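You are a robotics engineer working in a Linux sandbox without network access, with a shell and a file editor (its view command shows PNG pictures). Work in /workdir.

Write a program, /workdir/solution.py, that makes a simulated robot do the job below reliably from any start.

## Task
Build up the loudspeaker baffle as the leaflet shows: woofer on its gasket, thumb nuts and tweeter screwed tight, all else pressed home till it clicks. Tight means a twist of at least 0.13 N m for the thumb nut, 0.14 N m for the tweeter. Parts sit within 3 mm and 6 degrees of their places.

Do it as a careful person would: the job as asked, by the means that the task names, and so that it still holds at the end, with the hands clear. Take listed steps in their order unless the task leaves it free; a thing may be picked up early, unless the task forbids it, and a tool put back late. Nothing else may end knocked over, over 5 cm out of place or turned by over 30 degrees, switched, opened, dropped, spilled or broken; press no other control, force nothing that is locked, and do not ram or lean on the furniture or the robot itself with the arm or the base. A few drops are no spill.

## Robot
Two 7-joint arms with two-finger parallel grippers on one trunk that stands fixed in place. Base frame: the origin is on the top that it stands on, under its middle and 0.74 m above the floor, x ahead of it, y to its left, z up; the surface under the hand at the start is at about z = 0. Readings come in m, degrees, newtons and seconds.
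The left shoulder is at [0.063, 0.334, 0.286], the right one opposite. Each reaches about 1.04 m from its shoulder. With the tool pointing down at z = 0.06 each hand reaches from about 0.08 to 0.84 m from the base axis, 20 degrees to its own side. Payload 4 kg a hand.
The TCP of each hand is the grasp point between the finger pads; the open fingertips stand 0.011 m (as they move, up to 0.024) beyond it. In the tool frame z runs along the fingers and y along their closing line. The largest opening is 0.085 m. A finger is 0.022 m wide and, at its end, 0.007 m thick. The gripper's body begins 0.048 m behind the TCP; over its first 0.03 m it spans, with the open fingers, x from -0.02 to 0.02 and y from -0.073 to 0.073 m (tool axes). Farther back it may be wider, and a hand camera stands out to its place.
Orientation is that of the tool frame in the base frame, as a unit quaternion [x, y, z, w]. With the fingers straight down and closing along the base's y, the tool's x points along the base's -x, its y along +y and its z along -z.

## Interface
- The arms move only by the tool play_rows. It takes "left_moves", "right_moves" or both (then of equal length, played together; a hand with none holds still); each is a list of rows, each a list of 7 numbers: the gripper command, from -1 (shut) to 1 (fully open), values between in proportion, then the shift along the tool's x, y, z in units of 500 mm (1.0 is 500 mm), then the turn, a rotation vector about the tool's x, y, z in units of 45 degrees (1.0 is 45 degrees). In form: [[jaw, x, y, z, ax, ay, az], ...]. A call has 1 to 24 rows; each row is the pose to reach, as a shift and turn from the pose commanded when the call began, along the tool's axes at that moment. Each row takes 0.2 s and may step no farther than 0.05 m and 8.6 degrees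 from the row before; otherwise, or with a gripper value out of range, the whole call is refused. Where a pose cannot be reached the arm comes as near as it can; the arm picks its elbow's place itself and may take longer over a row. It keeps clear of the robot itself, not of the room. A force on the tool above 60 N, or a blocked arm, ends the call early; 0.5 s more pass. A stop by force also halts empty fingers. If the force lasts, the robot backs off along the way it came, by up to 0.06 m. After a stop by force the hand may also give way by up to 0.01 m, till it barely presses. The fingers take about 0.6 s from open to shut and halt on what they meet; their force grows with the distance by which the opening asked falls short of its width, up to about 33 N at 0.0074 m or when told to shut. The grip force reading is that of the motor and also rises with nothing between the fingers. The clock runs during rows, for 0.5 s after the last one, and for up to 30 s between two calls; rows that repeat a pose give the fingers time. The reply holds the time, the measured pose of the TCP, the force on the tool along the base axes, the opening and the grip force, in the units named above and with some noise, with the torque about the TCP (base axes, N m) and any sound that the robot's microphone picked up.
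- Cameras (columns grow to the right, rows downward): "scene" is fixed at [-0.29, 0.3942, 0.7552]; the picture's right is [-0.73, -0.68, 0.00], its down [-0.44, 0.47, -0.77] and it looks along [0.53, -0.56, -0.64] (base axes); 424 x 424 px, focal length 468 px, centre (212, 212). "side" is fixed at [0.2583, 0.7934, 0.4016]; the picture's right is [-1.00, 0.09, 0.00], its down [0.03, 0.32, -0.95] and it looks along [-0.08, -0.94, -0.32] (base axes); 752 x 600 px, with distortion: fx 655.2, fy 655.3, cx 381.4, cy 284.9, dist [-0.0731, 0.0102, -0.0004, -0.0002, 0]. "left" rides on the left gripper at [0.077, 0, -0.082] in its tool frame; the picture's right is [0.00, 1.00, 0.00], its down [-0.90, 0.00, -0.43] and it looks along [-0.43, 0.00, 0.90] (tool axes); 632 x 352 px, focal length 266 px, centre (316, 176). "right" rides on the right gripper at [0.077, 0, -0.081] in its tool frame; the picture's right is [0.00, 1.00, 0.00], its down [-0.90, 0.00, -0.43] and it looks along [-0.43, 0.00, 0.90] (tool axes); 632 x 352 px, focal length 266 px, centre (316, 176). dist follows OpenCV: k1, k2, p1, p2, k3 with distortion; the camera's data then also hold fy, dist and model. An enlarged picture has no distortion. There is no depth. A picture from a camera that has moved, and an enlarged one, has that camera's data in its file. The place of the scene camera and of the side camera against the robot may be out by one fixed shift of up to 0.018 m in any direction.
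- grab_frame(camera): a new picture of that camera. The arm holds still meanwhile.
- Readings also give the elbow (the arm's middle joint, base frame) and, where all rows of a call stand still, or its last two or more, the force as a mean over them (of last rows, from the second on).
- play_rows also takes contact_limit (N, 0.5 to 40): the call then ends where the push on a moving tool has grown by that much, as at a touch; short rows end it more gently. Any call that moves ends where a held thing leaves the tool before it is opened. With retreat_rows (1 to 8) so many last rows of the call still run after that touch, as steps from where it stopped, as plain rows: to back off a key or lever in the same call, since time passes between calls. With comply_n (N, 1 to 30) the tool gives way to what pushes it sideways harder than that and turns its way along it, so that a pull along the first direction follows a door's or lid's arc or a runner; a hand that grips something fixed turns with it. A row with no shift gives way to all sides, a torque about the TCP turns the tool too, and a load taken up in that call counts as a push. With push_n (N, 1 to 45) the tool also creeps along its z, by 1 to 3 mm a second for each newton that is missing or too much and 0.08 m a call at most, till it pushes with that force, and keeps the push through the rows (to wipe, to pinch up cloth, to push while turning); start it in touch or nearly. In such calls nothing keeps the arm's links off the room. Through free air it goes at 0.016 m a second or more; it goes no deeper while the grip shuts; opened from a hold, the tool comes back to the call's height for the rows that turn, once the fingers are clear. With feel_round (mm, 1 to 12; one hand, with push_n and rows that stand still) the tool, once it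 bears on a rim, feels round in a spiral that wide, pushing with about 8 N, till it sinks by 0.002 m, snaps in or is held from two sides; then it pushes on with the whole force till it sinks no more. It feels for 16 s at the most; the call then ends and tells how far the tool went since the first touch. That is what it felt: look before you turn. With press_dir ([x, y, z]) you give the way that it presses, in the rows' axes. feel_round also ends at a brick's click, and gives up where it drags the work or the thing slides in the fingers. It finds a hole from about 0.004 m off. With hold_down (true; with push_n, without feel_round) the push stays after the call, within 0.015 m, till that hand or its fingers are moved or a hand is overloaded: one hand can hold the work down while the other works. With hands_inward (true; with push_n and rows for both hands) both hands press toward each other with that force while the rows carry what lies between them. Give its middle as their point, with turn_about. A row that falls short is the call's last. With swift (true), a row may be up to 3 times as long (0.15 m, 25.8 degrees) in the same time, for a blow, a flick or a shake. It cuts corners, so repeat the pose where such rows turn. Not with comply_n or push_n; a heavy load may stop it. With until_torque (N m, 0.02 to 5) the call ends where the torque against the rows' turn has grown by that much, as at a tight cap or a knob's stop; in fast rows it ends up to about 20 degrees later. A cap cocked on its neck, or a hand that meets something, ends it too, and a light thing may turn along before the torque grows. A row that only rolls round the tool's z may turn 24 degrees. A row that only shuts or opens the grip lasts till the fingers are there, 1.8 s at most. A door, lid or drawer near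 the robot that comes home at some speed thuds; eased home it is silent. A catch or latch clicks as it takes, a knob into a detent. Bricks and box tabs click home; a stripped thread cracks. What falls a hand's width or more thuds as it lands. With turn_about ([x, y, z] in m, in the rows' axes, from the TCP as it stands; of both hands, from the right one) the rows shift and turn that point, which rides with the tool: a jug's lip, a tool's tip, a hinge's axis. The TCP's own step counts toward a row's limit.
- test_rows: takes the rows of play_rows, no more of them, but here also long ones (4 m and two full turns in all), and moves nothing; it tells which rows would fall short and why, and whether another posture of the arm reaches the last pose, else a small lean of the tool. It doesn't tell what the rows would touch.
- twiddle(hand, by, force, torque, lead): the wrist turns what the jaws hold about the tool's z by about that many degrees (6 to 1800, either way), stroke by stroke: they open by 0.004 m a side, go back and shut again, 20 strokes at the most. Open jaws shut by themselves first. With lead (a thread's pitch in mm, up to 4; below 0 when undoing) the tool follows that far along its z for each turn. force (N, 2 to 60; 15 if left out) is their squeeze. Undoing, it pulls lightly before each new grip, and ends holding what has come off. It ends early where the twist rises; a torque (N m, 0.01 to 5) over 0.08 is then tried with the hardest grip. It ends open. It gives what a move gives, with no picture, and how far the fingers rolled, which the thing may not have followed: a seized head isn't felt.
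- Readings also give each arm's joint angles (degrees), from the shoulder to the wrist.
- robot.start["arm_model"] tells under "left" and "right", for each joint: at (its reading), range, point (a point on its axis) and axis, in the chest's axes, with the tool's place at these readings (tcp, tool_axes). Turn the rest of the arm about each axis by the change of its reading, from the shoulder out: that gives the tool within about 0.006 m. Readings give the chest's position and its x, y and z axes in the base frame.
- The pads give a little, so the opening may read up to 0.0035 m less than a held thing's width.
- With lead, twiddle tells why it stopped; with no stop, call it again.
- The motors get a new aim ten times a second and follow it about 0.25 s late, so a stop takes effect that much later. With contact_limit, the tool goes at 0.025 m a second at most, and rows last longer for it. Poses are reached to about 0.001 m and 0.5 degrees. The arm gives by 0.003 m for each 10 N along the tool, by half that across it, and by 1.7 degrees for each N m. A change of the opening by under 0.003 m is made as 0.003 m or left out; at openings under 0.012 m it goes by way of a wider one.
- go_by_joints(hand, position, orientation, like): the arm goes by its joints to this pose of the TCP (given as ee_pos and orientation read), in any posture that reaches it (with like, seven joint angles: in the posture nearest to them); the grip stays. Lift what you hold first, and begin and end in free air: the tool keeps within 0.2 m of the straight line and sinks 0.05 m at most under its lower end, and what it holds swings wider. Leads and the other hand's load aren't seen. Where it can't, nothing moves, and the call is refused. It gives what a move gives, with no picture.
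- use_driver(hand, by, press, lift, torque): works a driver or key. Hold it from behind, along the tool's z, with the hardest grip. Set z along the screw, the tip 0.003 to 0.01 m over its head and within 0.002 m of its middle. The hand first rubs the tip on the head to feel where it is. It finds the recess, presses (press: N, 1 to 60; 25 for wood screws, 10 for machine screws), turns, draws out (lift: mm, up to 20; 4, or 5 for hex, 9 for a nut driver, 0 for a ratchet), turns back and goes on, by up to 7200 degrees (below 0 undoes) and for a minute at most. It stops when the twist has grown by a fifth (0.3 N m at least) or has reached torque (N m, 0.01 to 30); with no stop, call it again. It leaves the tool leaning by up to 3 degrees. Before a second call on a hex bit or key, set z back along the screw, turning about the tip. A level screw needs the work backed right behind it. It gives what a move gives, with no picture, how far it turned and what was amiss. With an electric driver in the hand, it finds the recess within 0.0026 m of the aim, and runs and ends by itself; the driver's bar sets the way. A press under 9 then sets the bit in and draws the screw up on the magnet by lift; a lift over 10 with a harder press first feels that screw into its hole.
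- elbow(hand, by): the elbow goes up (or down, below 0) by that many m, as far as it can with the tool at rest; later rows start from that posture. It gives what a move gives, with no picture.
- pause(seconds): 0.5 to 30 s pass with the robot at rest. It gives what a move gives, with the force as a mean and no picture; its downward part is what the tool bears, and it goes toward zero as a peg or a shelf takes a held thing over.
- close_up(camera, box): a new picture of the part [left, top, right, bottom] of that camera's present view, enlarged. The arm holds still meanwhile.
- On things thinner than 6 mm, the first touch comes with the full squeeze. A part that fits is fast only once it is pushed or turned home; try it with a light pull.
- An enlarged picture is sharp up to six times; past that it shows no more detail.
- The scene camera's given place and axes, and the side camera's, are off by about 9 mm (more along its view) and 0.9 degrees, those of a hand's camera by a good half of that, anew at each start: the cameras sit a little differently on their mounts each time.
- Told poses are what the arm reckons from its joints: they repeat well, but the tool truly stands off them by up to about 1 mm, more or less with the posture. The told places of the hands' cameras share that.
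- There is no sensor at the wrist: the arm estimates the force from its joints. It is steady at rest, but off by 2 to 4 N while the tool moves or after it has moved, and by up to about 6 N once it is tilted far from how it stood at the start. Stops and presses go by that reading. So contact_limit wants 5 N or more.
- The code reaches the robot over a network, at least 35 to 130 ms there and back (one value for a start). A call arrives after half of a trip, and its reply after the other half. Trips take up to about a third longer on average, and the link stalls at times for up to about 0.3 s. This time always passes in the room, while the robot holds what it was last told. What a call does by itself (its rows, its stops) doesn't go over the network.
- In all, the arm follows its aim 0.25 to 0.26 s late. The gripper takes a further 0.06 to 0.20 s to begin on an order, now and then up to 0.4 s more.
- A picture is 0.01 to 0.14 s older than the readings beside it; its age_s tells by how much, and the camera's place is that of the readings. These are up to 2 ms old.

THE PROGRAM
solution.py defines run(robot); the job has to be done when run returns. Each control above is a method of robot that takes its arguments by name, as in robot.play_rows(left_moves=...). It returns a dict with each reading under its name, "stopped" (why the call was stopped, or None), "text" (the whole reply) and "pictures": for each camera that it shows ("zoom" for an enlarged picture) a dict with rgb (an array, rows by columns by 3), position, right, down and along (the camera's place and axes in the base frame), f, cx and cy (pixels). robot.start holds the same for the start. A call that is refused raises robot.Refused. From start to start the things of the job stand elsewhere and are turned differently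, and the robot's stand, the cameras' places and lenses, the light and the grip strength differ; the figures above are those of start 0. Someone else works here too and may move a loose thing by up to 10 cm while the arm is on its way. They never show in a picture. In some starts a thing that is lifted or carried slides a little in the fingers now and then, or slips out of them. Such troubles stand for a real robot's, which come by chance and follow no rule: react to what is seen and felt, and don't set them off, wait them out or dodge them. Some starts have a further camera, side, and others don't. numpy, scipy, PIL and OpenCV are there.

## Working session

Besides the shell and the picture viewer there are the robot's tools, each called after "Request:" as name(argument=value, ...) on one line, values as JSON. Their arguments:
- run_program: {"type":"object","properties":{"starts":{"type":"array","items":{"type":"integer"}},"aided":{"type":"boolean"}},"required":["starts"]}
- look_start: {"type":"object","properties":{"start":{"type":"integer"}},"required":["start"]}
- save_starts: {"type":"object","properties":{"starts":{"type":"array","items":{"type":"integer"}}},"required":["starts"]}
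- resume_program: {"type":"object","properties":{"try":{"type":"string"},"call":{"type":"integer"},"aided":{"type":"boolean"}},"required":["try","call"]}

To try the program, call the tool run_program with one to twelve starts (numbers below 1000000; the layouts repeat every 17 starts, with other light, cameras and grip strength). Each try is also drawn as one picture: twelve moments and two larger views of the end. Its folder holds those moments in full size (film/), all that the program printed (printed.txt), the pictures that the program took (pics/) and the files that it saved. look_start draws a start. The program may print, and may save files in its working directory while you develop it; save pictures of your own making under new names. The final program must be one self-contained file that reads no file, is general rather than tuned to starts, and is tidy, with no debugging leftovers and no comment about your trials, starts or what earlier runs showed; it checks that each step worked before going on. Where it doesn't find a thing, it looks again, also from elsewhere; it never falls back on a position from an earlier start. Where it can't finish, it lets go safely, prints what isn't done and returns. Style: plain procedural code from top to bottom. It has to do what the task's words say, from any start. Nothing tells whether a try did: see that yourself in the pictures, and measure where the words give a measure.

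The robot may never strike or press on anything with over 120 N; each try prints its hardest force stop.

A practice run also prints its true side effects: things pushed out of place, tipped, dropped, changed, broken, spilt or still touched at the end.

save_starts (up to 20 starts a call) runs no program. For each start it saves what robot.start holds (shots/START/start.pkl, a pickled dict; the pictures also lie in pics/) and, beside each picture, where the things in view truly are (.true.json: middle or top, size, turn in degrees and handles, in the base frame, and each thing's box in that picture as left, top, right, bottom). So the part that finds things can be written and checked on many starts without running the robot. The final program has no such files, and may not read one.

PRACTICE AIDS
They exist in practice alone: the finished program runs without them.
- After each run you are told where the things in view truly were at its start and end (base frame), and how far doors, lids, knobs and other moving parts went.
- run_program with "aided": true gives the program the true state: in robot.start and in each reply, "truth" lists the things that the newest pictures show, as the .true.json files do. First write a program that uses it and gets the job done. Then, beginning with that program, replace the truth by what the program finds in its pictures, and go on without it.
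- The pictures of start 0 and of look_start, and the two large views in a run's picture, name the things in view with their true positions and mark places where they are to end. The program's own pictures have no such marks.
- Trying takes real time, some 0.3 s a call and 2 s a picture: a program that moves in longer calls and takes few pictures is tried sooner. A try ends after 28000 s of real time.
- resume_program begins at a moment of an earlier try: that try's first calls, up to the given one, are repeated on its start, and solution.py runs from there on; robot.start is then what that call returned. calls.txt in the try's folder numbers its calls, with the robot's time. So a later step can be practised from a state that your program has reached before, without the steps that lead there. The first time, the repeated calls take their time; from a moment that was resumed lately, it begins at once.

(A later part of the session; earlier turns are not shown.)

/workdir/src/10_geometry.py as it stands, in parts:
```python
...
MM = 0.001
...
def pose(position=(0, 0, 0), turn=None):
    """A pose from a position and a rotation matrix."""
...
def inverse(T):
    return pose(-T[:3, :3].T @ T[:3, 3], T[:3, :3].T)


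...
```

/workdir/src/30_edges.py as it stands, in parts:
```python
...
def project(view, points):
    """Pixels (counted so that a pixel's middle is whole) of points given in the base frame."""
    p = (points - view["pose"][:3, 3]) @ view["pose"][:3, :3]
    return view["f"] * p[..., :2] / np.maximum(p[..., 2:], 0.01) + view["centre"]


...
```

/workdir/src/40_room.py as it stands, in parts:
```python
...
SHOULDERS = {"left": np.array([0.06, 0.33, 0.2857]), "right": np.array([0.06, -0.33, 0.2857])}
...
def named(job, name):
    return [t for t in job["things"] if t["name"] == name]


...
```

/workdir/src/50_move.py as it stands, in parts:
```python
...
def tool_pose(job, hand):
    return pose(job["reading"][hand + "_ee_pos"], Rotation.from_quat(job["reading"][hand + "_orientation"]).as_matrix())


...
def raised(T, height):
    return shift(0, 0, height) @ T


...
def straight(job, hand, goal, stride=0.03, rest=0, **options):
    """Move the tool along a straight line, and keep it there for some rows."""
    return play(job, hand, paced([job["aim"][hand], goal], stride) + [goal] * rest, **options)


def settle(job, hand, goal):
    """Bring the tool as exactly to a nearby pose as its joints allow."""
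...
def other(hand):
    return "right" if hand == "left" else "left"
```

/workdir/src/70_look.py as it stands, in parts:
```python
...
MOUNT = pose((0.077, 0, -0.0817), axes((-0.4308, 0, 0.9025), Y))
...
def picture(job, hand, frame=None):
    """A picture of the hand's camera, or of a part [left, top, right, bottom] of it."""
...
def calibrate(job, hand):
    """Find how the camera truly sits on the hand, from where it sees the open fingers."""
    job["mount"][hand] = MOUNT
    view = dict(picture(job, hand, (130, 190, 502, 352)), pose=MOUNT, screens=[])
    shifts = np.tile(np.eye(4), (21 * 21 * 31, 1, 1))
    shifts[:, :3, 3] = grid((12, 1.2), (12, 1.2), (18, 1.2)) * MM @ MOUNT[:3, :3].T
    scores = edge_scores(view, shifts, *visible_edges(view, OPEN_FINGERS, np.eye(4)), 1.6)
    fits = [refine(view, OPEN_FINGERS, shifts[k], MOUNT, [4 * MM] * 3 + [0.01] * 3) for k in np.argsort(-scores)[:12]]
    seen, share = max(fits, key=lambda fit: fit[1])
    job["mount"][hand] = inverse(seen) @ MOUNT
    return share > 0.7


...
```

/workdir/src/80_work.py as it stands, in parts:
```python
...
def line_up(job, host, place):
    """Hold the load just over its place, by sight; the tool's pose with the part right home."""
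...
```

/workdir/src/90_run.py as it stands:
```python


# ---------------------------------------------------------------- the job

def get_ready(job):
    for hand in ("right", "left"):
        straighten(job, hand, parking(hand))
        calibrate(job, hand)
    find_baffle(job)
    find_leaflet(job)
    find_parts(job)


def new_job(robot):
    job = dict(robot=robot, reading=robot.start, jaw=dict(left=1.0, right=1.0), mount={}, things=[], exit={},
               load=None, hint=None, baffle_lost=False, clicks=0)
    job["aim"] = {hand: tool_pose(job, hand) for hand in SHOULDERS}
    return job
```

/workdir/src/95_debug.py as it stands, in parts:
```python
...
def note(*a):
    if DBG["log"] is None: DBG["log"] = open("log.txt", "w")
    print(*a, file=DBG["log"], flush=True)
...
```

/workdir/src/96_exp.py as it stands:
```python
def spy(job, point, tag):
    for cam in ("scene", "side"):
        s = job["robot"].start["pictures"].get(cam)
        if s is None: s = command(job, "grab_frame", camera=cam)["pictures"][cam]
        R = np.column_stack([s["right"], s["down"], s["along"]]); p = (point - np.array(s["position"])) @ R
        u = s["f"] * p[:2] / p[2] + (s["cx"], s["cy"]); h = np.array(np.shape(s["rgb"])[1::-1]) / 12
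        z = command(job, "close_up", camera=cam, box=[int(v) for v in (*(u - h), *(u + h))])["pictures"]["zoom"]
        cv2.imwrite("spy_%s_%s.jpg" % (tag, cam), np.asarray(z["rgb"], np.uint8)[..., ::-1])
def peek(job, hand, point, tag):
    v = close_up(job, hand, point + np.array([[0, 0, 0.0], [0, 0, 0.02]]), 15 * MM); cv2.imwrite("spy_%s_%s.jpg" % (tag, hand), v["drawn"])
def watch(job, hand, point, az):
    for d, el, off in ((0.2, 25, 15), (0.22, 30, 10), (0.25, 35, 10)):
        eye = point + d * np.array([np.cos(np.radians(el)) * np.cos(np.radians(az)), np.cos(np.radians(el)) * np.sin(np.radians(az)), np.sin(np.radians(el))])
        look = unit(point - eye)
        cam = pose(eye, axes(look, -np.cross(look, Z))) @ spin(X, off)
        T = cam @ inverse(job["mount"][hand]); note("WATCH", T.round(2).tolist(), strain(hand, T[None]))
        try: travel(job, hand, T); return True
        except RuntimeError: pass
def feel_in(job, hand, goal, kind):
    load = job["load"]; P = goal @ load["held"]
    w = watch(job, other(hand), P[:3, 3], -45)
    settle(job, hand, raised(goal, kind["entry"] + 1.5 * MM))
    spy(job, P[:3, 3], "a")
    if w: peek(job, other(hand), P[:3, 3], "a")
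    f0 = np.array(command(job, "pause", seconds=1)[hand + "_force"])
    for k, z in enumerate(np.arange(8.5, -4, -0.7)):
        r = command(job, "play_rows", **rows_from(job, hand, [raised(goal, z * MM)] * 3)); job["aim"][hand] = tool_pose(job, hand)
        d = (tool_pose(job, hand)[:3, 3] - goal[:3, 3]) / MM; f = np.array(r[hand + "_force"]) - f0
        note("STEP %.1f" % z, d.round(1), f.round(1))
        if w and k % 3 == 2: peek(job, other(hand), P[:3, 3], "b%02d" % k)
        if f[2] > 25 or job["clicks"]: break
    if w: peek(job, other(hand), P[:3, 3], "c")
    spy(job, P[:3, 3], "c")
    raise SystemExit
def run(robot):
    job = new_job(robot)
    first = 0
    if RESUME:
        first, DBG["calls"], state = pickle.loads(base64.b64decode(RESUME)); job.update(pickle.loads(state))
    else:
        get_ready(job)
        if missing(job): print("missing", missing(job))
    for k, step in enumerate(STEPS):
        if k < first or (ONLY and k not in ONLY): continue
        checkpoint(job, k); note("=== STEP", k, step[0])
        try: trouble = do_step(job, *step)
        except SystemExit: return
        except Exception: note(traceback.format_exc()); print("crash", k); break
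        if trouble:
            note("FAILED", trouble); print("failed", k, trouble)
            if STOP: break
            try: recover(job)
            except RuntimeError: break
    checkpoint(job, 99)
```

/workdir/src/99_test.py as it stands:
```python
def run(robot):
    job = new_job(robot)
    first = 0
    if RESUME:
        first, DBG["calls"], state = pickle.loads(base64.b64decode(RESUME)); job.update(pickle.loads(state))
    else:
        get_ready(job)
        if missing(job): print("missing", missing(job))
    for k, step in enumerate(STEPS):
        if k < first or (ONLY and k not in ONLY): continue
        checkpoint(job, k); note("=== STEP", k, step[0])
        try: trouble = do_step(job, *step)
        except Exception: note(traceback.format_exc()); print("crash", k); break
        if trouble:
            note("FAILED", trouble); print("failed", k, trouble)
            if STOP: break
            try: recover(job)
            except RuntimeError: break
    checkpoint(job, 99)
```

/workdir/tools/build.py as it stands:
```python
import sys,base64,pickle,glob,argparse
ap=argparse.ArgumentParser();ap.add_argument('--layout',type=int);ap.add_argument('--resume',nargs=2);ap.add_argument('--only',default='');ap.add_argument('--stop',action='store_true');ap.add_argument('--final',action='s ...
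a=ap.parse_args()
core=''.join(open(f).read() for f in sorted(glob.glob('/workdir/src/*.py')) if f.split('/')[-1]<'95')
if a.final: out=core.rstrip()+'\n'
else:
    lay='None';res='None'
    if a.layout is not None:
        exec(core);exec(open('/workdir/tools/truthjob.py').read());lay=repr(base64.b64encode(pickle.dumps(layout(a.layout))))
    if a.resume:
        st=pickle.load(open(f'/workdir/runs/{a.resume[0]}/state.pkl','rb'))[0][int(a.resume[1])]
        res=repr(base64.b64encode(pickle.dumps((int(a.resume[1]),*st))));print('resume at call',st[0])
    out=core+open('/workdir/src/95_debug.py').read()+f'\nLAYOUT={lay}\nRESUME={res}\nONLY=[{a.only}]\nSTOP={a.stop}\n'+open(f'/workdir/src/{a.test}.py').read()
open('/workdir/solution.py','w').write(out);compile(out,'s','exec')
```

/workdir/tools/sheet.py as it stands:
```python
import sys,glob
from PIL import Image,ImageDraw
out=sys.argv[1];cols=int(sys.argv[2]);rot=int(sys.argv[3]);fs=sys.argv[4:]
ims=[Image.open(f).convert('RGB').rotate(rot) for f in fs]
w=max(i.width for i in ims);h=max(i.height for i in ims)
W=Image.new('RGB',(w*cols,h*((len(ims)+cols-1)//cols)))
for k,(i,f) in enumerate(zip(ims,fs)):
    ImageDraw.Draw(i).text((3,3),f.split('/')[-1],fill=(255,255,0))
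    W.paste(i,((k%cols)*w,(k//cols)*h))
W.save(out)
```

Request:
resume_program(try="011_start0", call=81)

```text
start 0: the program ran to its end; ended at 119 s after 3 calls; force stops 0; side effects: none; picture: runs/012_start0/film.png
truly, at the start (base frame, m): loudspeaker baffle middle [0.389, -0.099, 0.018], turned -92.0 degrees; woofer gasket middle [0.276, 0.164, 0.01], turned 106.0 degrees; woofer middle [0.464, 0.182, 0.026], turned -84.0 degrees; thumb nut middle [0.098, 0.074, 0.007], turned -100.0 degrees; thumb nut middle [0.235, 0.023, 0.007], turned -71.0 degrees; thumb nut middle [0.076, 0.018, 0.007], turned 120.0 degrees; thumb nut middle [0.248, -0.22, 0.007], turned -125.0 degrees; tweeter middle [0.352, -0.319, 0.018], turned 106.0 degrees; port tube middle [0.627, -0.408, 0.017], turned -38.0 degrees; port tube middle [0.467, -0.329, 0.017], turned -117.0 degrees; crossover board middle [0.125, -0.101, 0.013], turned 178.0 degrees; large coil middle [0.183, -0.363, 0.01], turned -122.0 degrees; small coil middle [0.155, -0.238, 0.01], turned 109.0 degrees; bass capacitor middle [0.243, -0.167, 0.007], turned 90.0 degrees; treble capacitor middle [0.238, -0.113, 0.005], turned 32.0 degrees; ceramic resistor middle [0.259, -0.323, 0.005], turned -180.0 degrees
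truly, at the end (base frame, m): loudspeaker baffle middle [0.389, -0.099, 0.018], turned -92.0 degrees; woofer gasket middle [0.276, 0.164, 0.01], turned 106.0 degrees; woofer middle [0.464, 0.182, 0.026], turned -84.0 degrees; thumb nut middle [0.098, 0.074, 0.007], turned -100.0 degrees; thumb nut middle [0.235, 0.023, 0.007], turned -71.0 degrees; thumb nut middle [0.076, 0.018, 0.007], turned 120.0 degrees; thumb nut middle [0.248, -0.22, 0.007], turned -125.0 degrees; tweeter middle [0.352, -0.319, 0.018], turned 106.0 degrees; port tube middle [0.627, -0.408, 0.017], turned -38.0 degrees; port tube middle [0.467, -0.329, 0.017], turned -117.0 degrees; crossover board middle [0.385, -0.217, 0.031], turned -92.0 degrees; large coil middle [0.183, -0.363, 0.01], turned -122.0 degrees; small coil middle [0.155, -0.238, 0.01], turned 109.0 degrees; bass capacitor middle [0.243, -0.167, 0.007], turned 90.0 degrees; treble capacitor middle [0.238, -0.113, 0.005], turned 32.0 degrees; ceramic resistor middle [0.259, -0.323, 0.005], turned -180.0 degrees
crash 8
```

```bash
cd /workdir; tail -20 runs/012_start0/log.txt | cut -c1-200
```

```text
  File "solution.py", line 1654, in run
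    try: trouble = do_step(job, *step)
                   ~~~~~~~^^^^^^^^^^^^
  File "solution.py", line 1517, in do_step
    return attempt_step(job, name, named(job, host)[0], place, how, failed)
  File "solution.py", line 1493, in attempt_step
    take(job, thing, plan)
    ~~~~^^^^^^^^^^^^^^^^^^
  File "solution.py", line 1591, in take
    return _take(job, thing, plan)
  File "solution.py", line 1300, in take
    if not locate(job, hand, thing):
           ~~~~~~^^^^^^^^^^^^^^^^^^
  File "solution.py", line 967, in locate
    view = close_up(job, hand, apply(thing["pose"], skin(body(kind))), 15 * MM)
  File "solution.py", line 883, in close_up
    shot = job["robot"].start["pictures"][hand]
           ~~~~~~~~~~~~~~~~~~~~~~~~~~~~~~^^^^^^
KeyError: 'left'
```

```bash
cd /workdir && python - <<'E'
p='src/70_look.py';s=open(p).read()
s=s.replace('''    shot = job["robot"].start["pictures"][hand]
    size = np.array(np.shape(shot["rgb"])[1::-1])
    camera = dict(pose=tool_pose(job, hand) @ job["mount"][hand], f=shot["f"], centre=np.array([shot["cx"], shot["cy"]]))
    pixels = project(camera, points)
    border = margin * shot["f"] / np''','''    camera = dict(job["lens"][hand], pose=tool_pose(job, hand) @ job["mount"][hand])
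    pixels, size = project(camera, points), camera["size"]
    border = margin * camera["f"] / np''')
s=s.replace('''    job["mount"][hand] = MOUNT
''','''    job["mount"][hand] = MOUNT
    whole = picture(job, hand)
    job["lens"][hand] = dict(f=whole["f"], centre=whole["centre"], size=np.array(whole["rgb"].shape[1::-1]))
''')
open(p,'w').write(s)
p='src/90_run.py';s=open(p).read()
s=s.replace('mount={}, things','mount={}, lens={}, things');open(p,'w').write(s)
for p in ('src/99_test.py','src/96_exp.py'):
    s=open(p).read()
    s=s.replace('''job.update(pickle.loads(state))
''','''job.update(pickle.loads(state))
        for h in SHOULDERS:
            if h not in job["lens"]: w = picture(job, h); job["lens"][h] = dict(f=w["f"], centre=w["centre"], size=np.array(w["rgb"].shape[1::-1]))
''').replace('''s = job["robot"].start["pictures"].get(cam)
        if s is None: s =''','s =');open(p,'w').write(s)
E
python tools/build.py --test 96_exp --resume 011_start0 8
```

```text
resume at call 81
```

Request:
resume_program(try="011_start0", call=81)

```text
start 0: the program ran to its end; ended at 157 s after 44 calls; force stops 0; side effects: ls board is still touched; ls yellow is still touched; picture: runs/013_start0/film.png
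truly, at the start (base frame, m): loudspeaker baffle middle [0.389, -0.099, 0.018], turned -92.0 degrees; woofer gasket middle [0.276, 0.164, 0.01], turned 106.0 degrees; woofer middle [0.464, 0.182, 0.026], turned -84.0 degrees; thumb nut middle [0.098, 0.074, 0.007], turned -100.0 degrees; thumb nut middle [0.235, 0.023, 0.007], turned -71.0 degrees; thumb nut middle [0.076, 0.018, 0.007], turned 120.0 degrees; thumb nut middle [0.248, -0.22, 0.007], turned -125.0 degrees; tweeter middle [0.352, -0.319, 0.018], turned 106.0 degrees; port tube middle [0.627, -0.408, 0.017], turned -38.0 degrees; port tube middle [0.467, -0.329, 0.017], turned -117.0 degrees; crossover board middle [0.125, -0.101, 0.013], turned 178.0 degrees; large coil middle [0.183, -0.363, 0.01], turned -122.0 degrees; small coil middle [0.155, -0.238, 0.01], turned 109.0 degrees; bass capacitor middle [0.243, -0.167, 0.007], turned 90.0 degrees; treble capacitor middle [0.238, -0.113, 0.005], turned 32.0 degrees; ceramic resistor middle [0.259, -0.323, 0.005], turned -180.0 degrees
truly, at the end (base frame, m): loudspeaker baffle middle [0.389, -0.099, 0.018], turned -92.0 degrees; woofer gasket middle [0.276, 0.164, 0.01], turned 106.0 degrees; woofer middle [0.464, 0.182, 0.026], turned -84.0 degrees; thumb nut middle [0.098, 0.074, 0.007], turned -100.0 degrees; thumb nut middle [0.235, 0.023, 0.007], turned -71.0 degrees; thumb nut middle [0.076, 0.018, 0.007], turned 120.0 degrees; thumb nut middle [0.248, -0.22, 0.007], turned -125.0 degrees; tweeter middle [0.352, -0.319, 0.018], turned 106.0 degrees; port tube middle [0.467, -0.329, 0.017], turned -117.0 degrees; crossover board middle [0.385, -0.217, 0.031], turned -92.0 degrees; large coil middle [0.183, -0.363, 0.01], turned -122.0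 degrees; small coil middle [0.155, -0.238, 0.01], turned 109.0 degrees; bass capacitor middle [0.243, -0.167, 0.007], turned 90.0 degrees; treble capacitor middle [0.387, -0.217, 0.036], turned 88.0 degrees; ceramic resistor middle [0.259, -0.323, 0.005], turned -180.0 degrees; component holder middle [0.332, -0.392, 0.007], turned -90.0 degrees
```

```bash
cd /workdir; grep -E "^(STEP|WATCH|TROUB|   fit|Trace|\w+Error)|snap" runs/013_start0/log.txt | cut -c1-200; ls runs/013_start0/
```

```text
   fit treble capacitor 0.02 moved [0.1, 0.0, -0.0] [-0.0, 0.0, -0.0] at [234.1, -103.8, 5.0]
   fit treble capacitor 0.83 moved [-0.3, 0.3, -0.0] [0.0, -0.0, 0.4] at [234.5, -108.6, 4.9]
   fit treble capacitor 0.90 moved [-0.1, -0.0, 0.1] [0.0, -0.5, -0.0] at [386.8, -216.8, 43.7]
   fit board 0.99 moved [0.0, -0.0, 0.1] [0.0, 0.0, 0.0] at [385.0, -216.5, 18.2]
WATCH [[0.64, -0.71, -0.29, 0.45], [-0.65, -0.7, 0.29, -0.26], [-0.42, 0.0, -0.91, 0.07], [0.0, 0.0, 0.0, 1.0]] [0.]
STEP 8.5 [-0.  -0.2  8.7] [-0.3 -0.3  1. ]
STEP 7.8 [-0.  -0.   8.4] [-0.2 -0.1  3. ]
STEP 7.1 [ 0.1 -0.1  7.4] [-0.2  0.   2.8]
STEP 6.4 [ 0.2 -0.1  7. ] [-0.9 -0.5  3.6]
STEP 5.7 [ 0.1 -0.2  7. ] [ 0.2 -0.8  5. ]
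STEP 5.0 [ 0.1 -0.3  6.1] [-0.7 -0.7  7.2]
STEP 4.3 [ 0.2 -0.2  4.9] [-1.1 -0.7  8.2]
STEP 3.6 [ 0.2 -0.2  4.5] [-1.5 -0.5  9.6]
STEP 2.9 [-0.  -0.   4.5] [-0.5 -1.4 10.4]
120 rows l 3  t=156.6 p=[363.9, -215.8, 51.6] F=[1.7, -1.6, 6.3] w=26.9 heard: snap
STEP 2.2 [ 0.1 -0.   0.4] [ 0.5 -3.6  8.5]
calls.txt
film
film.png
log.txt
pics
printed.txt
solution.py
spy_a_right.jpg
spy_a_scene.jpg
spy_a_side.jpg
spy_b02_right.jpg
spy_b05_right.jpg
spy_b08_right.jpg
spy_c_right.jpg
spy_c_scene.jpg
spy_c_side.jpg
state.pkl
v0087.jpg
v0097.jpg
```

```bash
cd /workdir && R=runs/013_start0; python tools/sheet.py pics/a.png 2 0 $R/spy_a_right.jpg $R/spy_b02_right.jpg $R/spy_b05_right.jpg $R/spy_b08_right.jpg $R/spy_c_right.jpg $R/v0097.jpg;  python tools/sheet.py pics/b.png 2 0 $R/spy_a_scene.jpg $R/spy_a_side.jpg
```

```text
(no output)
```

View /workdir/pics/a.png

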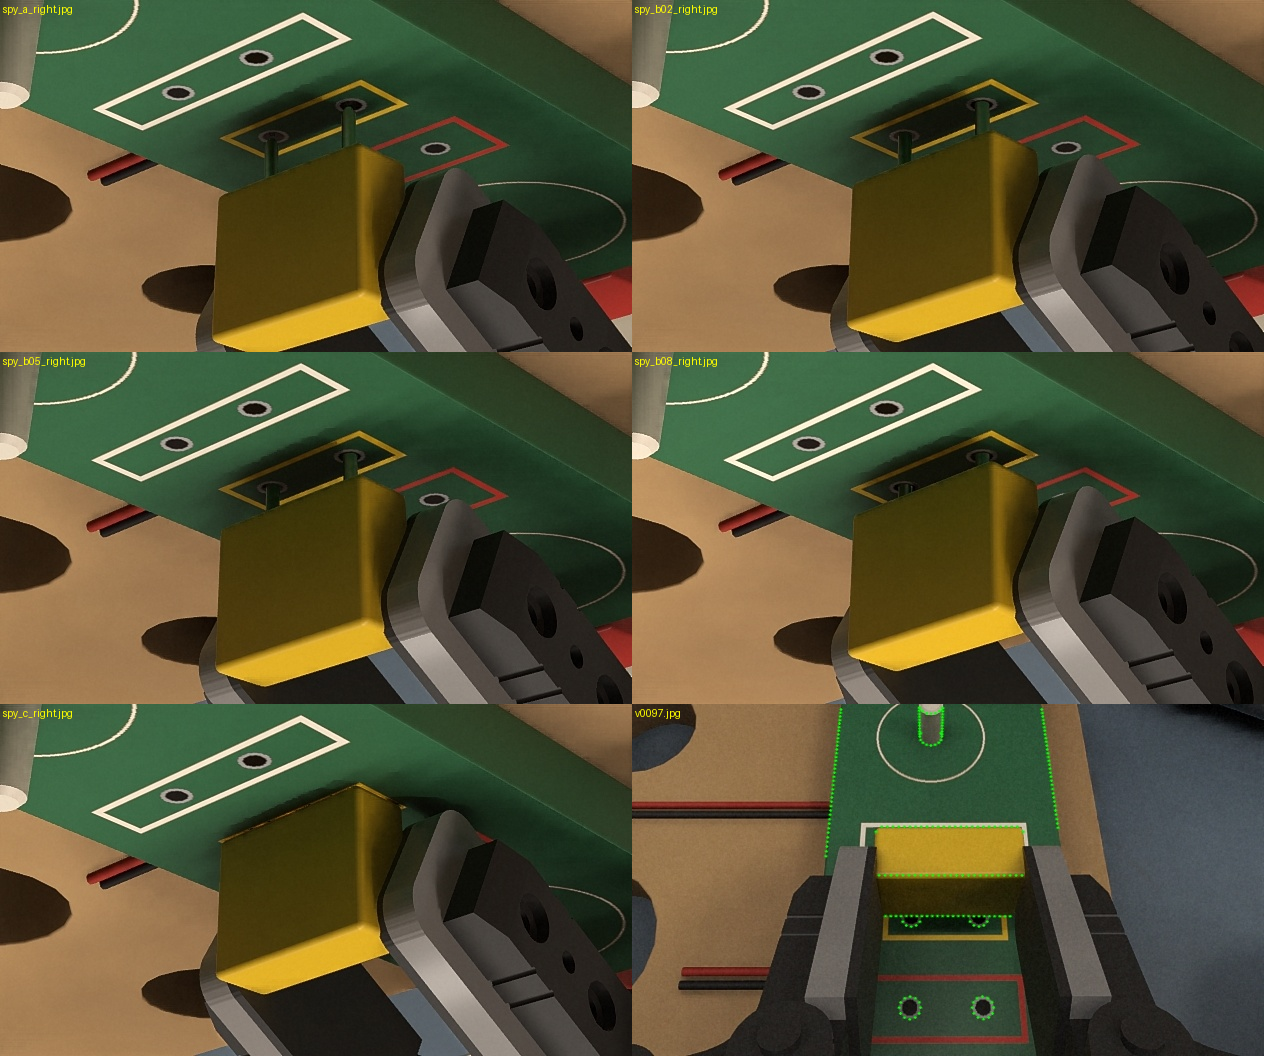

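```bash
cd /workdir && grep -n -B14 "TROUBLE its place is not seen" runs/011_start0/log.txt | grep -v PROBE | cut -c1-170 | sed -n '1,14p;44,80p'; echo; grep -n -B8 -m1 "TROUBLE no way leads" runs/011_start0/log.txt | cut -c1-330;  grep -n -B8 -m1 "TROUBLE no way leads" runs/011_start2/log.txt | cut -c1-330; grep -n -B8 -m1 "REFUSED" runs/011_start3/log.txt | cut -c1-330
```

```text
1138-661 rows l 2  t=1042.3 p=[361.0, -218.6, 60.6] F=[1.7, 1.8, -1.7] w=26.9 
1139-MAP treble capacitor [] []
1140-662 rows l 3  t=1043.6 p=[362.6, -217.3, 65.3] F=[1.7, 1.9, -3.3] w=26.9 
1141-663 rows l 3  t=1044.8 p=[362.0, -216.9, 65.5] F=[2.1, 1.7, -2.3] w=26.9 
1142-664 close_up l  {'box': [190, 153, 459, 303]}  
1143-   fit treble capacitor 0.99 moved [0.2, -0.0, 0.1] [-0.0, 0.8, 0.0] at [384.7, -218.2, 44.0]
1144-   fit board 0.53 moved [0.5, 0.3, 0.0] [0.0, 0.0, 0.0] at [383.0, -217.8, 17.9]
1145-   fit board 0.20 moved [-0.2, -0.2, -0.0] [0.0, 0.0, 0.0] at [382.9, -217.5, 17.9]
1146-665 rows l 3  t=1046.4 p=[359.4, -220.2, 65.5] F=[1.8, 2.4, -1.9] w=26.9 
1147-666 close_up l  {'box': [194, 153, 453, 297]}  
1148-   fit treble capacitor 0.62 moved [0.0, 0.1, -0.2] [0.0, -0.9, -0.0] at [381.5, -221.6, 43.7]
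1149-   fit treble capacitor 0.54 moved [0.0, -0.0, 0.0] [-0.0, 0.0, 0.0] at [379.9, -221.4, 41.0]
1150-   fit board 0.30 moved [0.7, 0.7, 0.0] [0.0, 0.0, 0.0] at [382.9, -220.3, 17.9]
1151-   fit board 0.04 moved [2.0, 0.4, 0.0] [0.0, 0.0, 0.1] at [380.3, -226.1, 17.9]
1236-   fit treble capacitor 0.84 moved [-0.0, -0.0, -0.0] [0.0, -0.5, 0.0] at [373.6, -233.8, 43.9]
1237-   fit board 0.15 moved [0.8, -0.4, -0.2] [0.0, 0.0, -0.0] at [374.7, -232.9, 17.8]
1238-   fit board 0.19 moved [4.1, 0.9, 0.0] [0.0, 0.0, -0.2] at [373.3, -224.9, 18.0]
1239:TROUBLE its place is not seen
--
1271-756 rows l 1  t=1194.3 p=[198.9, -137.1, 70.0] F=[0.0, 0.2, 3.1] w=43.3 
1272-757 rows l 3  t=1195.5 p=[198.9, -138.7, 59.8] F=[0.5, 0.2, 2.0] w=43.3 
1273-758 rows l 3 {'contact_limit': 7} t=1197.6 p=[199.6, -138.7, 23.7] F=[-0.2, 0.1, 2.5] w=43.3 
1274-759 rows l 1  t=1199.3 p=[199.5, -138.5, 23.6] F=[-0.4, 0.2, 2.6] w=26.9 
1275-760 rows l 4  t=1200.8 p=[199.2, -138.5, 70.2] F=[-0.2, -2.0, 3.3] w=26.9 
1276-761 test_rows l 18   every row is in reach
1277-762 rows l 18  t=1205.2 p=[356.1, -232.5, 73.6] F=[-0.5, 1.6, -1.6] w=26.9 j=[71, 54, -12, 80, 59, 54, 66] 
1278-763 rows l 3  t=1206.4 p=[360.2, -229.5, 68.7] F=[0.8, 0.4, -0.3] w=26.9 
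1279-764 rows l 3  t=1207.7 p=[355.9, -231.9, 69.2] F=[0.6, 0.8, -1.5] w=26.9 
1280-765 rows l 3  t=1208.9 p=[359.3, -230.6, 68.5] F=[0.4, -0.1, -1.5] w=26.9 
1281-766 close_up l  {'box': [152, 131, 493, 321]}  
1282-   fit treble capacitor 0.87 moved [-0.4, -0.0, -0.2] [-0.0, -0.4, 0.0] at [378.3, -231.8, 43.6]
1283-   fit board 0.20 moved [0.8, -0.3, -0.1] [0.0, 0.0, -0.0] at [377.6, -232.5, 17.9]
1284-   fit board 0.19 moved [3.8, 0.3, -0.0] [0.0, 0.0, 0.1] at [378.9, -225.2, 18.0]
1285:TROUBLE its place is not seen
--
1318-790 rows l 1  t=1249.5 p=[256.2, -162.8, 72.8] F=[0.2, -0.2, 2.8] w=48.1 
1319-791 rows l 3  t=1250.7 p=[257.3, -167.4, 62.9] F=[-0.1, 0.1, 1.2] w=48.1 
1320-792 rows l 3 {'contact_limit': 7} t=1252.8 p=[256.8, -167.7, 27.1] F=[0.5, 0.9, 1.7] w=48.1 
1321-793 rows l 1  t=1253.9 p=[257.7, -167.2, 27.3] F=[0.0, 0.5, 2.0] w=31.9 
1322-794 rows l 4  t=1256.2 p=[257.5, -166.9, 72.4] F=[-0.2, -0.7, 1.8] w=31.9 
1323-795 test_rows l 24   every row is in reach
1324-796 rows l 20  t=1261.0 p=[278.9, -229.2, 220.0] F=[0.5, -0.1, -0.2] w=31.9 j=[104, 45, 18, 84, 50, 62, -116] 
1325-797 rows l 7  t=1263.8 p=[328.2, -230.2, 70.5] F=[2.0, 1.3, -2.8] w=31.9 
1326-798 rows l 3  t=1265.0 p=[328.9, -229.1, 67.7] F=[1.8, 1.4, -2.4] w=31.9 
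1327-799 rows l 3  t=1266.3 p=[329.0, -229.1, 66.2] F=[1.9, 1.3, -1.8] w=31.9 
1328-800 close_up l  {'box': [184, 148, 463, 303]}  
1329-   fit bass capacitor 0.85 moved [0.4, 0.0, -0.1] [0.0, 0.1, -0.0] at [349.9, -231.0, 43.5]
1330-   fit board 0.15 moved [-9.1, -0.6, -0.0] [0.0, 0.0, -0.0] at [374.5, -233.1, 18.0]
1331-   fit board 0.15 moved [-38.4, -2.0, 0.0] [0.0, 0.0, 0.1] at [400.2, -221.8, 18.0]
1332:TROUBLE its place is not seen

1326-798 rows l 3  t=1265.0 p=[328.9, -229.1, 67.7] F=[1.8, 1.4, -2.4] w=31.9 
1327-799 rows l 3  t=1266.3 p=[329.0, -229.1, 66.2] F=[1.9, 1.3, -1.8] w=31.9 
1328-800 close_up l  {'box': [184, 148, 463, 303]}  
1329-   fit bass capacitor 0.85 moved [0.4, 0.0, -0.1] [0.0, 0.1, -0.0] at [349.9, -231.0, 43.5]
1330-   fit board 0.15 moved [-9.1, -0.6, -0.0] [0.0, 0.0, -0.0] at [374.5, -233.1, 18.0]
1331-   fit board 0.15 moved [-38.4, -2.0, 0.0] [0.0, 0.0, 0.1] at [400.2, -221.8, 18.0]
1332-TROUBLE its place is not seen
1333-801 rows l 2  t=1267.7 p=[329.1, -229.1, 71.6] F=[1.3, 2.3, -2.8] w=31.9 
1334:TROUBLE no way leads there
1546-   fit board 0.21 moved [-0.6, 0.1, 0.1] [0.0, 0.0, -0.2] at [363.4, -407.6, 18.9]
1547-992 rows r 3  t=1460.8 p=[385.5, -400.3, 67.8] F=[2.7, -0.9, -1.9] w=26.9 
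1548-993 close_up r  {'box': [153, 116, 453, 283]}  
1549-   fit treble capacitor 0.89 moved [-0.0, 0.1, 0.0] [0.0, -0.0, -0.0] at [364.6, -399.9, 44.6]
1550-   fit board 0.29 moved [-0.6, -0.0, 0.0] [0.0, 0.0, -0.0] at [367.6, -399.9, 18.8]
1551-   fit board 0.34 moved [0.0, 0.3, -0.1] [0.0, 0.0, 0.2] at [365.3, -402.4, 18.7]
1552-TROUBLE its place is not seen
1553-994 rows r 2  t=1462.1 p=[385.6, -400.6, 71.9] F=[2.5, -0.6, -2.6] w=26.9 
1554:TROUBLE no way leads there
1353-829 close_up l  {'box': [207, 131, 436, 259]}  
1354-   fit treble capacitor 0.70 moved [0.1, 0.1, -0.0] [-0.0, 0.5, 0.0] at [316.8, -159.4, 43.9]
1355-   fit treble capacitor 0.84 moved [0.1, -0.0, -0.0] [-0.0, 1.2, 0.0] at [317.9, -159.3, 37.6]
1356-   fit board 0.31 moved [1.2, 0.0, -0.0] [0.0, 0.0, -0.0] at [318.4, -159.0, 18.5]
1357-   fit board 0.00 moved [7.9, -0.1, -0.0] [0.0, 0.0, 0.0] at [319.3, -159.7, 18.5]
1358-TROUBLE its place is not seen
1359-830 rows l 2  t=1226.1 p=[297.1, -158.6, 73.5] F=[-1.4, -0.7, -4.1] w=26.9 
1360-831 test_rows l 24   every row is in reach
1361:832 play_rows REFUSED row 1 steps farther than a row can; nothing moved
```

```bash
cd /workdir && R=runs/011_start0; python tools/sheet.py pics/a.png 2 0 $R/v0364.jpg $R/v0426.jpg $R/v0599.jpg $R/v0664.jpg runs/011_start3/v0111.jpg runs/011_start3/v0829.jpg; grep -E "fit (board|baffle)" $R/log.txt | awk 'NR>25' | cut -c1-110 | head -40
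```

```text
   fit baffle 0.99 moved [-0.4, 0.1, -0.1] [0.0, 0.0, -0.1] at [389.4, -98.8, 0.3]
   fit board 0.94 moved [-0.2, -0.0, -0.1] [0.0, 0.0, -0.0] at [385.1, -216.8, 17.9]
   fit baffle 0.99 moved [0.5, -0.1, 0.1] [0.0, 0.0, 0.1] at [389.4, -98.9, 0.0]
   fit board 0.93 moved [-0.2, -0.1, 0.2] [0.0, 0.0, -0.0] at [385.4, -216.9, 18.2]
   fit baffle 0.99 moved [0.3, -0.1, -0.0] [0.0, 0.0, -0.1] at [389.7, -99.1, 0.2]
   fit board 0.91 moved [-0.2, -0.1, -0.0] [0.0, 0.0, -0.0] at [385.5, -217.1, 18.0]
   fit board 0.98 moved [0.2, 0.1, 0.2] [0.0, 0.0, 0.0] at [385.7, -217.0, 18.2]
   fit board 0.80 moved [-0.1, -0.4, 0.1] [0.0, 0.0, -0.0] at [385.6, -217.3, 18.3]
   fit board 0.98 moved [-0.1, -0.1, 0.2] [0.0, 0.0, 0.4] at [384.0, -217.1, 18.4]
   fit board 0.99 moved [0.0, -0.1, 0.0] [0.0, 0.0, -0.0] at [384.0, -217.2, 18.4]
   fit board 0.94 moved [-0.2, 0.1, -0.1] [0.0, 0.0, -0.0] at [383.8, -217.1, 18.3]
   fit board 1.00 moved [0.0, -0.1, 0.1] [0.0, 0.0, 0.0] at [383.9, -217.2, 18.4]
   fit baffle 0.99 moved [-0.5, 0.0, -0.1] [0.0, 0.0, -0.0] at [388.5, -99.2, 0.4]
   fit board 0.90 moved [0.6, -0.0, 0.1] [0.0, 0.0, -0.0] at [384.0, -217.1, 18.1]
   fit board 0.99 moved [-0.3, -0.2, 0.1] [0.0, 0.0, -0.0] at [383.7, -217.3, 18.2]
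   fit board 0.79 moved [-0.4, -0.2, -0.0] [0.0, 0.0, -0.1] at [383.2, -217.5, 18.2]
   fit board 0.98 moved [-0.3, -0.0, -0.3] [0.0, 0.0, -0.3] at [382.6, -217.3, 17.9]
   fit board 0.99 moved [0.2, 0.2, -0.0] [0.0, 0.0, 0.0] at [382.7, -217.2, 17.9]
   fit board 0.53 moved [0.5, 0.3, 0.0] [0.0, 0.0, 0.0] at [383.0, -217.8, 17.9]
   fit board 0.20 moved [-0.2, -0.2, -0.0] [0.0, 0.0, 0.0] at [382.9, -217.5, 17.9]
   fit board 0.30 moved [0.7, 0.7, 0.0] [0.0, 0.0, 0.0] at [382.9, -220.3, 17.9]
   fit board 0.04 moved [2.0, 0.4, 0.0] [0.0, 0.0, 0.1] at [380.3, -226.1, 17.9]
   fit baffle 0.83 moved [-0.2, 1.1, 0.0] [0.0, 0.0, 0.9] at [385.5, -97.4, 0.0]
   fit baffle 0.47 moved [-0.1, 0.0, 0.0] [0.0, 0.0, 0.5] at [385.6, -98.5, 0.0]
   fit baffle 0.57 moved [-0.5, -0.7, 0.0] [0.0, 0.0, 0.6] at [385.2, -96.8, 0.0]
   fit board 0.16 moved [1.0, 0.3, 0.1] [0.0, 0.0, 0.0] at [374.3, -232.8, 18.1]
   fit board 0.20 moved [3.8, 0.4, -0.1] [0.0, 0.0, 0.1] at [373.1, -225.9, 17.9]
   fit baffle 0.86 moved [-0.2, 1.5, 0.0] [0.0, 0.0, 1.0] at [385.8, -96.8, 0.0]
   fit baffle 0.47 moved [-0.1, 0.2, -0.0] [0.0, 0.0, 0.5] at [385.9, -98.1, -0.0]
   fit baffle 0.60 moved [-0.3, -0.4, 0.0] [0.0, 0.0, 0.5] at [385.7, -96.2, 0.0]
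   fit board 0.15 moved [0.8, -0.4, -0.2] [0.0, 0.0, -0.0] at [374.7, -232.9, 17.8]
   fit board 0.19 moved [4.1, 0.9, 0.0] [0.0, 0.0, -0.2] at [373.3, -224.9, 18.0]
   fit baffle 0.71 moved [-0.7, 1.6, 0.0] [0.0, 0.0, 0.6] at [385.9, -97.8, 0.0]
   fit baffle 0.89 moved [-0.5, 0.7, 0.0] [0.0, 0.0, -0.6] at [386.1, -96.3, 0.0]
   fit baffle 0.44 moved [-0.2, 0.2, 0.0] [0.0, 0.0, 0.3] at [386.4, -99.2, 0.0]
   fit baffle 0.48 moved [-0.4, 0.3, -0.0] [0.0, 0.0, -0.0] at [383.7, -96.7, -0.0]
   fit board 0.20 moved [0.8, -0.3, -0.1] [0.0, 0.0, -0.0] at [377.6, -232.5, 17.9]
   fit board 0.19 moved [3.8, 0.3, -0.0] [0.0, 0.0, 0.1] at [378.9, -225.2, 18.0]
   fit baffle 0.82 moved [-1.5, 0.6, 0.0] [0.0, 0.0, 0.8] at [386.0, -96.9, 0.0]
   fit baffle 0.47 moved [-0.5, 0.3, 0.0] [0.0, 0.0, 0.2] at [387.0, -97.1, 0.0]
```

View /workdir/pics/a.png

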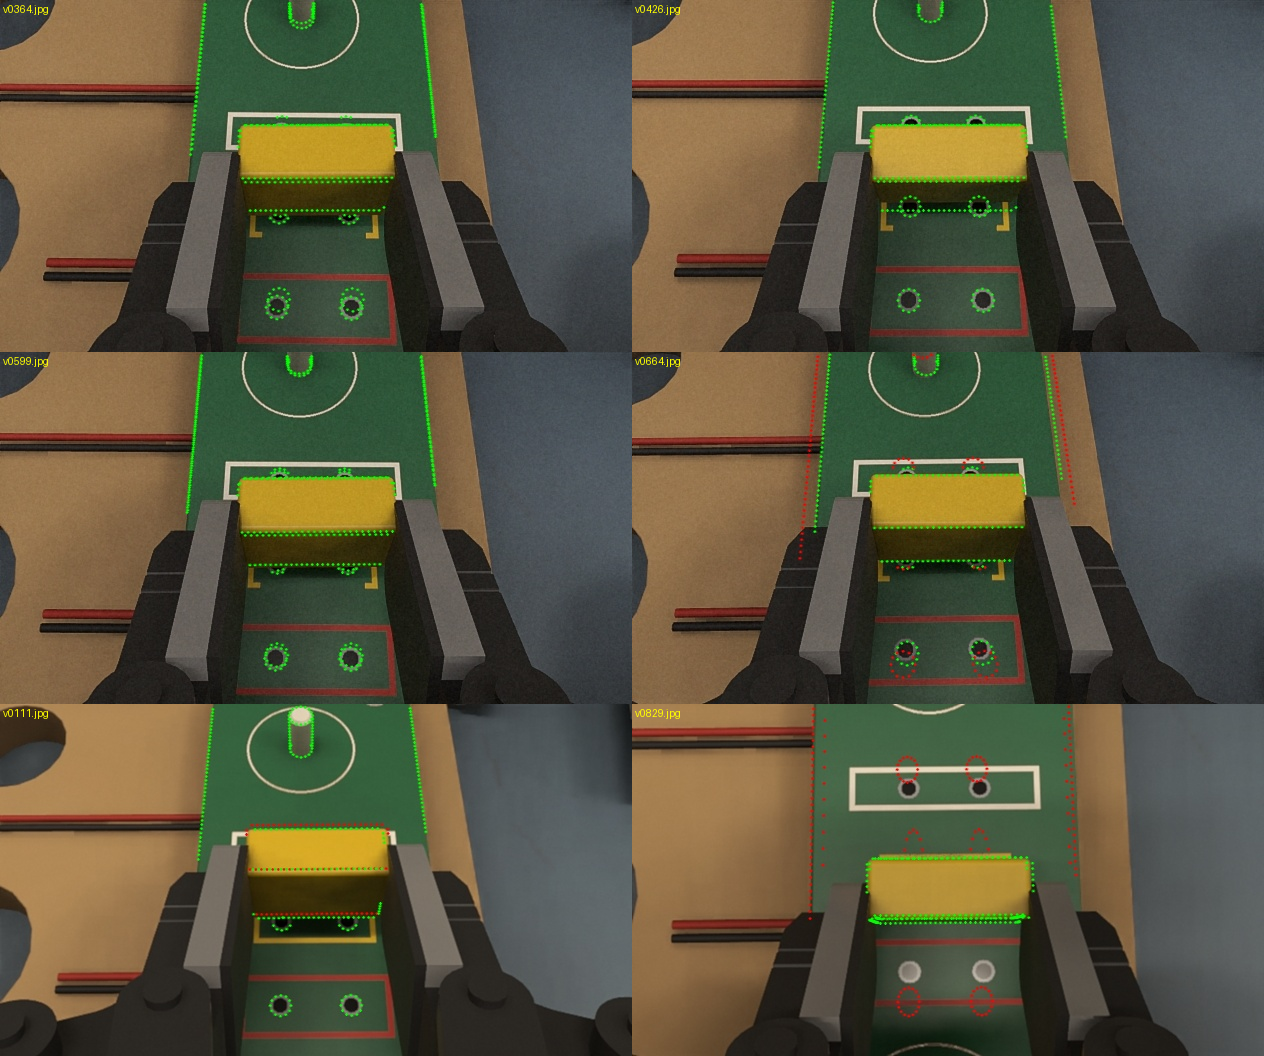

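```bash
cd /workdir && python - <<'E'
p='src/10_geometry.py';s=open(p).read()
s=s.replace("    return pose(-T[:3, :3].T @ T[:3, 3], T[:3, :3].T)\n","    return np.linalg.inv(T)\n");open(p,'w').write(s)
s=open('src/96_exp.py').read()
a=s.index('def feel_in');b=s.index('def run(')
s=s[:a]+'''def feel_in(job, hand, goal, kind):
    load = job["load"]; P = goal @ load["held"]; ux, uy = P[:3, 0], P[:3, 1]
    host = named(job, "board")[0]; place = inverse(host["pose"]) @ P
    w = watch(job, other(hand), P[:3, 3], AZ)
    for k, (dx, dy) in enumerate(OFFS):
        goal = line_up(job, host, place)
        g = pose((dx * ux + dy * uy) * MM) @ goal
        settle(job, hand, raised(g, 9.5 * MM)); zs = []
        for lim in (4, 4):
            r = straight(job, hand, raised(g, 1 * MM), 0.5 * MM, contact_limit=lim)
            d = (tool_pose(job, hand)[:3, 3] - goal[:3, 3]) / MM; zs.append("%.1f/%.1f" % (d[2], r[hand + "_force"][2]))
        note("PROBE", (dx, dy), "at %.1f %.1f" % (d @ ux, d @ uy), zs, job["clicks"])
        if w: peek(job, other(hand), P[:3, 3], "p%02d" % k)
        if job["clicks"]: break
        straight(job, hand, raised(job["aim"][hand], 11 * MM - d[2] * MM))
    raise SystemExit
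AZ = -45
OFFS = [(0, 0), (0, 1), (0, -1), (1, 0), (-1, 0), (0, 2), (0, -2), (2, 0), (0, 3), (0, -3.5)]
'''+s[b:]
open('src/96_exp.py','w').write(s)
E
python tools/build.py --test 96_exp --resume 011_start0 8
```

```text
resume at call 81
```

Request:
resume_program(try="011_start0", call=81)

```text
start 0: the program ran to its end; ended at 243 s after 102 calls; force stops 0; side effects: ls yellow is still touched; picture: runs/014_start0/film.png
truly, at the start (base frame, m): loudspeaker baffle middle [0.389, -0.099, 0.018], turned -92.0 degrees; woofer gasket middle [0.276, 0.164, 0.01], turned 106.0 degrees; woofer middle [0.464, 0.182, 0.026], turned -84.0 degrees; thumb nut middle [0.098, 0.074, 0.007], turned -100.0 degrees; thumb nut middle [0.235, 0.023, 0.007], turned -71.0 degrees; thumb nut middle [0.076, 0.018, 0.007], turned 120.0 degrees; thumb nut middle [0.248, -0.22, 0.007], turned -125.0 degrees; tweeter middle [0.352, -0.319, 0.018], turned 106.0 degrees; port tube middle [0.627, -0.408, 0.017], turned -38.0 degrees; port tube middle [0.467, -0.329, 0.017], turned -117.0 degrees; crossover board middle [0.125, -0.101, 0.013], turned 178.0 degrees; large coil middle [0.183, -0.363, 0.01], turned -122.0 degrees; small coil middle [0.155, -0.238, 0.01], turned 109.0 degrees; bass capacitor middle [0.243, -0.167, 0.007], turned 90.0 degrees; treble capacitor middle [0.238, -0.113, 0.005], turned 32.0 degrees; ceramic resistor middle [0.259, -0.323, 0.005], turned -180.0 degrees
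truly, at the end (base frame, m): loudspeaker baffle middle [0.39, -0.099, 0.018], turned -92.0 degrees; woofer gasket middle [0.276, 0.164, 0.01], turned 106.0 degrees; woofer middle [0.464, 0.182, 0.026], turned -84.0 degrees; thumb nut middle [0.098, 0.074, 0.007], turned -100.0 degrees; thumb nut middle [0.235, 0.023, 0.007], turned -71.0 degrees; thumb nut middle [0.076, 0.018, 0.007], turned 120.0 degrees; thumb nut middle [0.248, -0.22, 0.007], turned -125.0 degrees; tweeter middle [0.352, -0.319, 0.018], turned 106.0 degrees; port tube middle [0.467, -0.329, 0.017], turned -117.0 degrees; crossover board middle [0.386, -0.217, 0.031], turned -92.0 degrees; large coil middle [0.183, -0.363, 0.01], turned -122.0 degrees; small coil middle [0.155, -0.238, 0.01], turned 109.0 degrees; bass capacitor middle [0.243, -0.167, 0.007], turned 90.0 degrees; treble capacitor middle [0.391, -0.217, 0.049], turned 88.0 degrees; ceramic resistor middle [0.259, -0.323, 0.005], turned -180.0 degrees; component holder middle [0.332, -0.392, 0.007], turned -90.0 degrees
```

```bash
cd /workdir; grep -E "^(PROBE|WATCH|TROUB|   fit tre|Trace|\w+Error)|snap" runs/014_start0/log.txt | cut -c1-130; python - <<'E'
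import glob,cv2,numpy as np
ims=[cv2.imread(f)[::-1,::-1][120:330,130:480] for f in sorted(glob.glob('/workdir/runs/014_start0/spy_p*'))]
while len(ims)%4: ims.append(ims[0]*0)
cv2.imwrite('/workdir/pics/a.png',np.vstack([np.hstack(ims[k:k+4]) for k in range(0,len(ims),4)]))
E
```

```text
   fit treble capacitor 0.01 moved [0.1, -0.2, -0.0] [0.0, 0.0, 0.0] at [234.0, -104.0, 5.0]
   fit treble capacitor 0.83 moved [-0.2, 0.4, -0.1] [0.0, 0.0, 0.4] at [234.6, -108.5, 4.9]
   fit treble capacitor 0.78 moved [-0.3, 0.0, -0.2] [-0.0, -0.3, 0.0] at [386.6, -216.8, 43.3]
   fit treble capacitor 0.58 moved [-0.1, 0.0, -0.3] [-0.0, -2.3, 0.0] at [383.8, -216.7, 39.9]
WATCH [[0.64, -0.71, -0.29, 0.45], [-0.65, -0.7, 0.29, -0.27], [-0.42, 0.0, -0.91, 0.07], [0.0, 0.0, 0.0, 1.0]] [0.]
   fit treble capacitor 0.82 moved [-0.0, 0.1, 0.0] [-0.0, -0.1, 0.0] at [386.4, -216.7, 43.0]
PROBE (0, 0) at 0.1 0.5 ['7.7/-0.6', '7.6/-0.4'] 0
   fit treble capacitor 0.82 moved [-0.0, 0.0, 0.0] [-0.0, -0.0, 0.0] at [386.6, -216.1, 43.9]
PROBE (0, 1) at 0.0 1.0 ['7.7/-0.8', '7.4/-0.8'] 0
   fit treble capacitor 0.58 moved [0.0, 0.0, -0.0] [-0.0, -0.1, 0.0] at [387.7, -216.3, 43.9]
   fit treble capacitor 0.67 moved [0.1, 0.0, -0.2] [-0.0, -2.1, 0.0] at [388.6, -216.3, 41.6]
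   fit treble capacitor 0.67 moved [0.0, -0.0, -0.0] [0.0, 0.0, -0.0] at [387.5, -216.4, 43.4]
   fit treble capacitor 0.95 moved [1.0, 0.0, -1.1] [-0.0, -1.9, 0.0] at [387.7, -216.4, 42.7]
   fit treble capacitor 0.93 moved [0.0, 0.0, -0.1] [-0.0, 0.1, 0.0] at [388.2, -216.7, 44.1]
PROBE (0, -1) at -0.4 -0.9 ['5.2/0.2', '4.8/0.5'] 0
   fit treble capacitor 0.67 moved [-0.2, 0.0, -0.3] [0.0, -0.8, -0.0] at [387.3, -217.1, 43.6]
   fit treble capacitor 0.68 moved [0.1, -0.0, -0.1] [0.0, 4.8, -0.0] at [398.0, -217.5, 41.9]
PROBE (1, 0) at 0.5 -0.4 ['5.0/-0.9', '5.0/-0.3'] 0
   fit treble capacitor 0.67 moved [-0.0, 0.0, -0.0] [0.0, 0.2, -0.0] at [387.1, -216.4, 43.4]
   fit treble capacitor 0.93 moved [1.3, 0.0, -1.6] [0.0, -1.7, -0.0] at [387.1, -216.4, 43.2]
   fit treble capacitor 0.88 moved [0.1, 0.0, -0.1] [0.0, 0.1, -0.0] at [387.6, -216.6, 44.5]
PROBE (-1, 0) at -1.1 0.2 ['5.5/-1.6', '5.5/-1.5'] 0
   fit treble capacitor 0.91 moved [0.1, 0.0, -0.1] [-0.0, -0.0, 0.0] at [388.1, -216.2, 44.3]
PROBE (0, 2) at -0.0 2.4 ['6.0/-1.4', '6.2/-1.4'] 0
   fit treble capacitor 0.89 moved [0.1, 0.0, -0.1] [0.0, 0.0, -0.0] at [387.7, -216.6, 43.7]
PROBE (0, -2) at -0.3 -1.8 ['6.3/-0.1', '5.1/0.5'] 0
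   fit treble capacitor 0.65 moved [-0.2, 0.0, -0.3] [-0.0, -0.9, 0.0] at [387.1, -216.2, 43.0]
   fit treble capacitor 0.65 moved [-0.1, 0.0, -0.1] [-0.0, -1.3, 0.0] at [387.6, -216.2, 41.7]
PROBE (2, 0) at 1.6 -0.1 ['6.2/-0.5', '6.2/-0.4'] 0
   fit treble capacitor 0.65 moved [0.1, -0.0, -0.0] [0.0, -0.3, -0.0] at [387.9, -215.9, 43.4]
   fit treble capacitor 0.40 moved [-0.1, -0.0, -0.1] [-0.0, -1.6, 0.0] at [391.9, -215.9, 33.7]
PROBE (0, 3) at -0.1 2.8 ['6.1/-0.4', '6.1/-0.2'] 0
   fit treble capacitor 0.67 moved [-0.0, 0.0, -0.0] [-0.0, 0.0, 0.0] at [388.5, -216.2, 43.7]
   fit treble capacitor 0.64 moved [-0.1, -0.0, -0.2] [-0.0, -0.8, 0.0] at [389.8, -216.3, 40.6]
PROBE (0, -3.5) at -0.1 -3.5 ['6.0/-0.9', '6.0/-0.9'] 0
```

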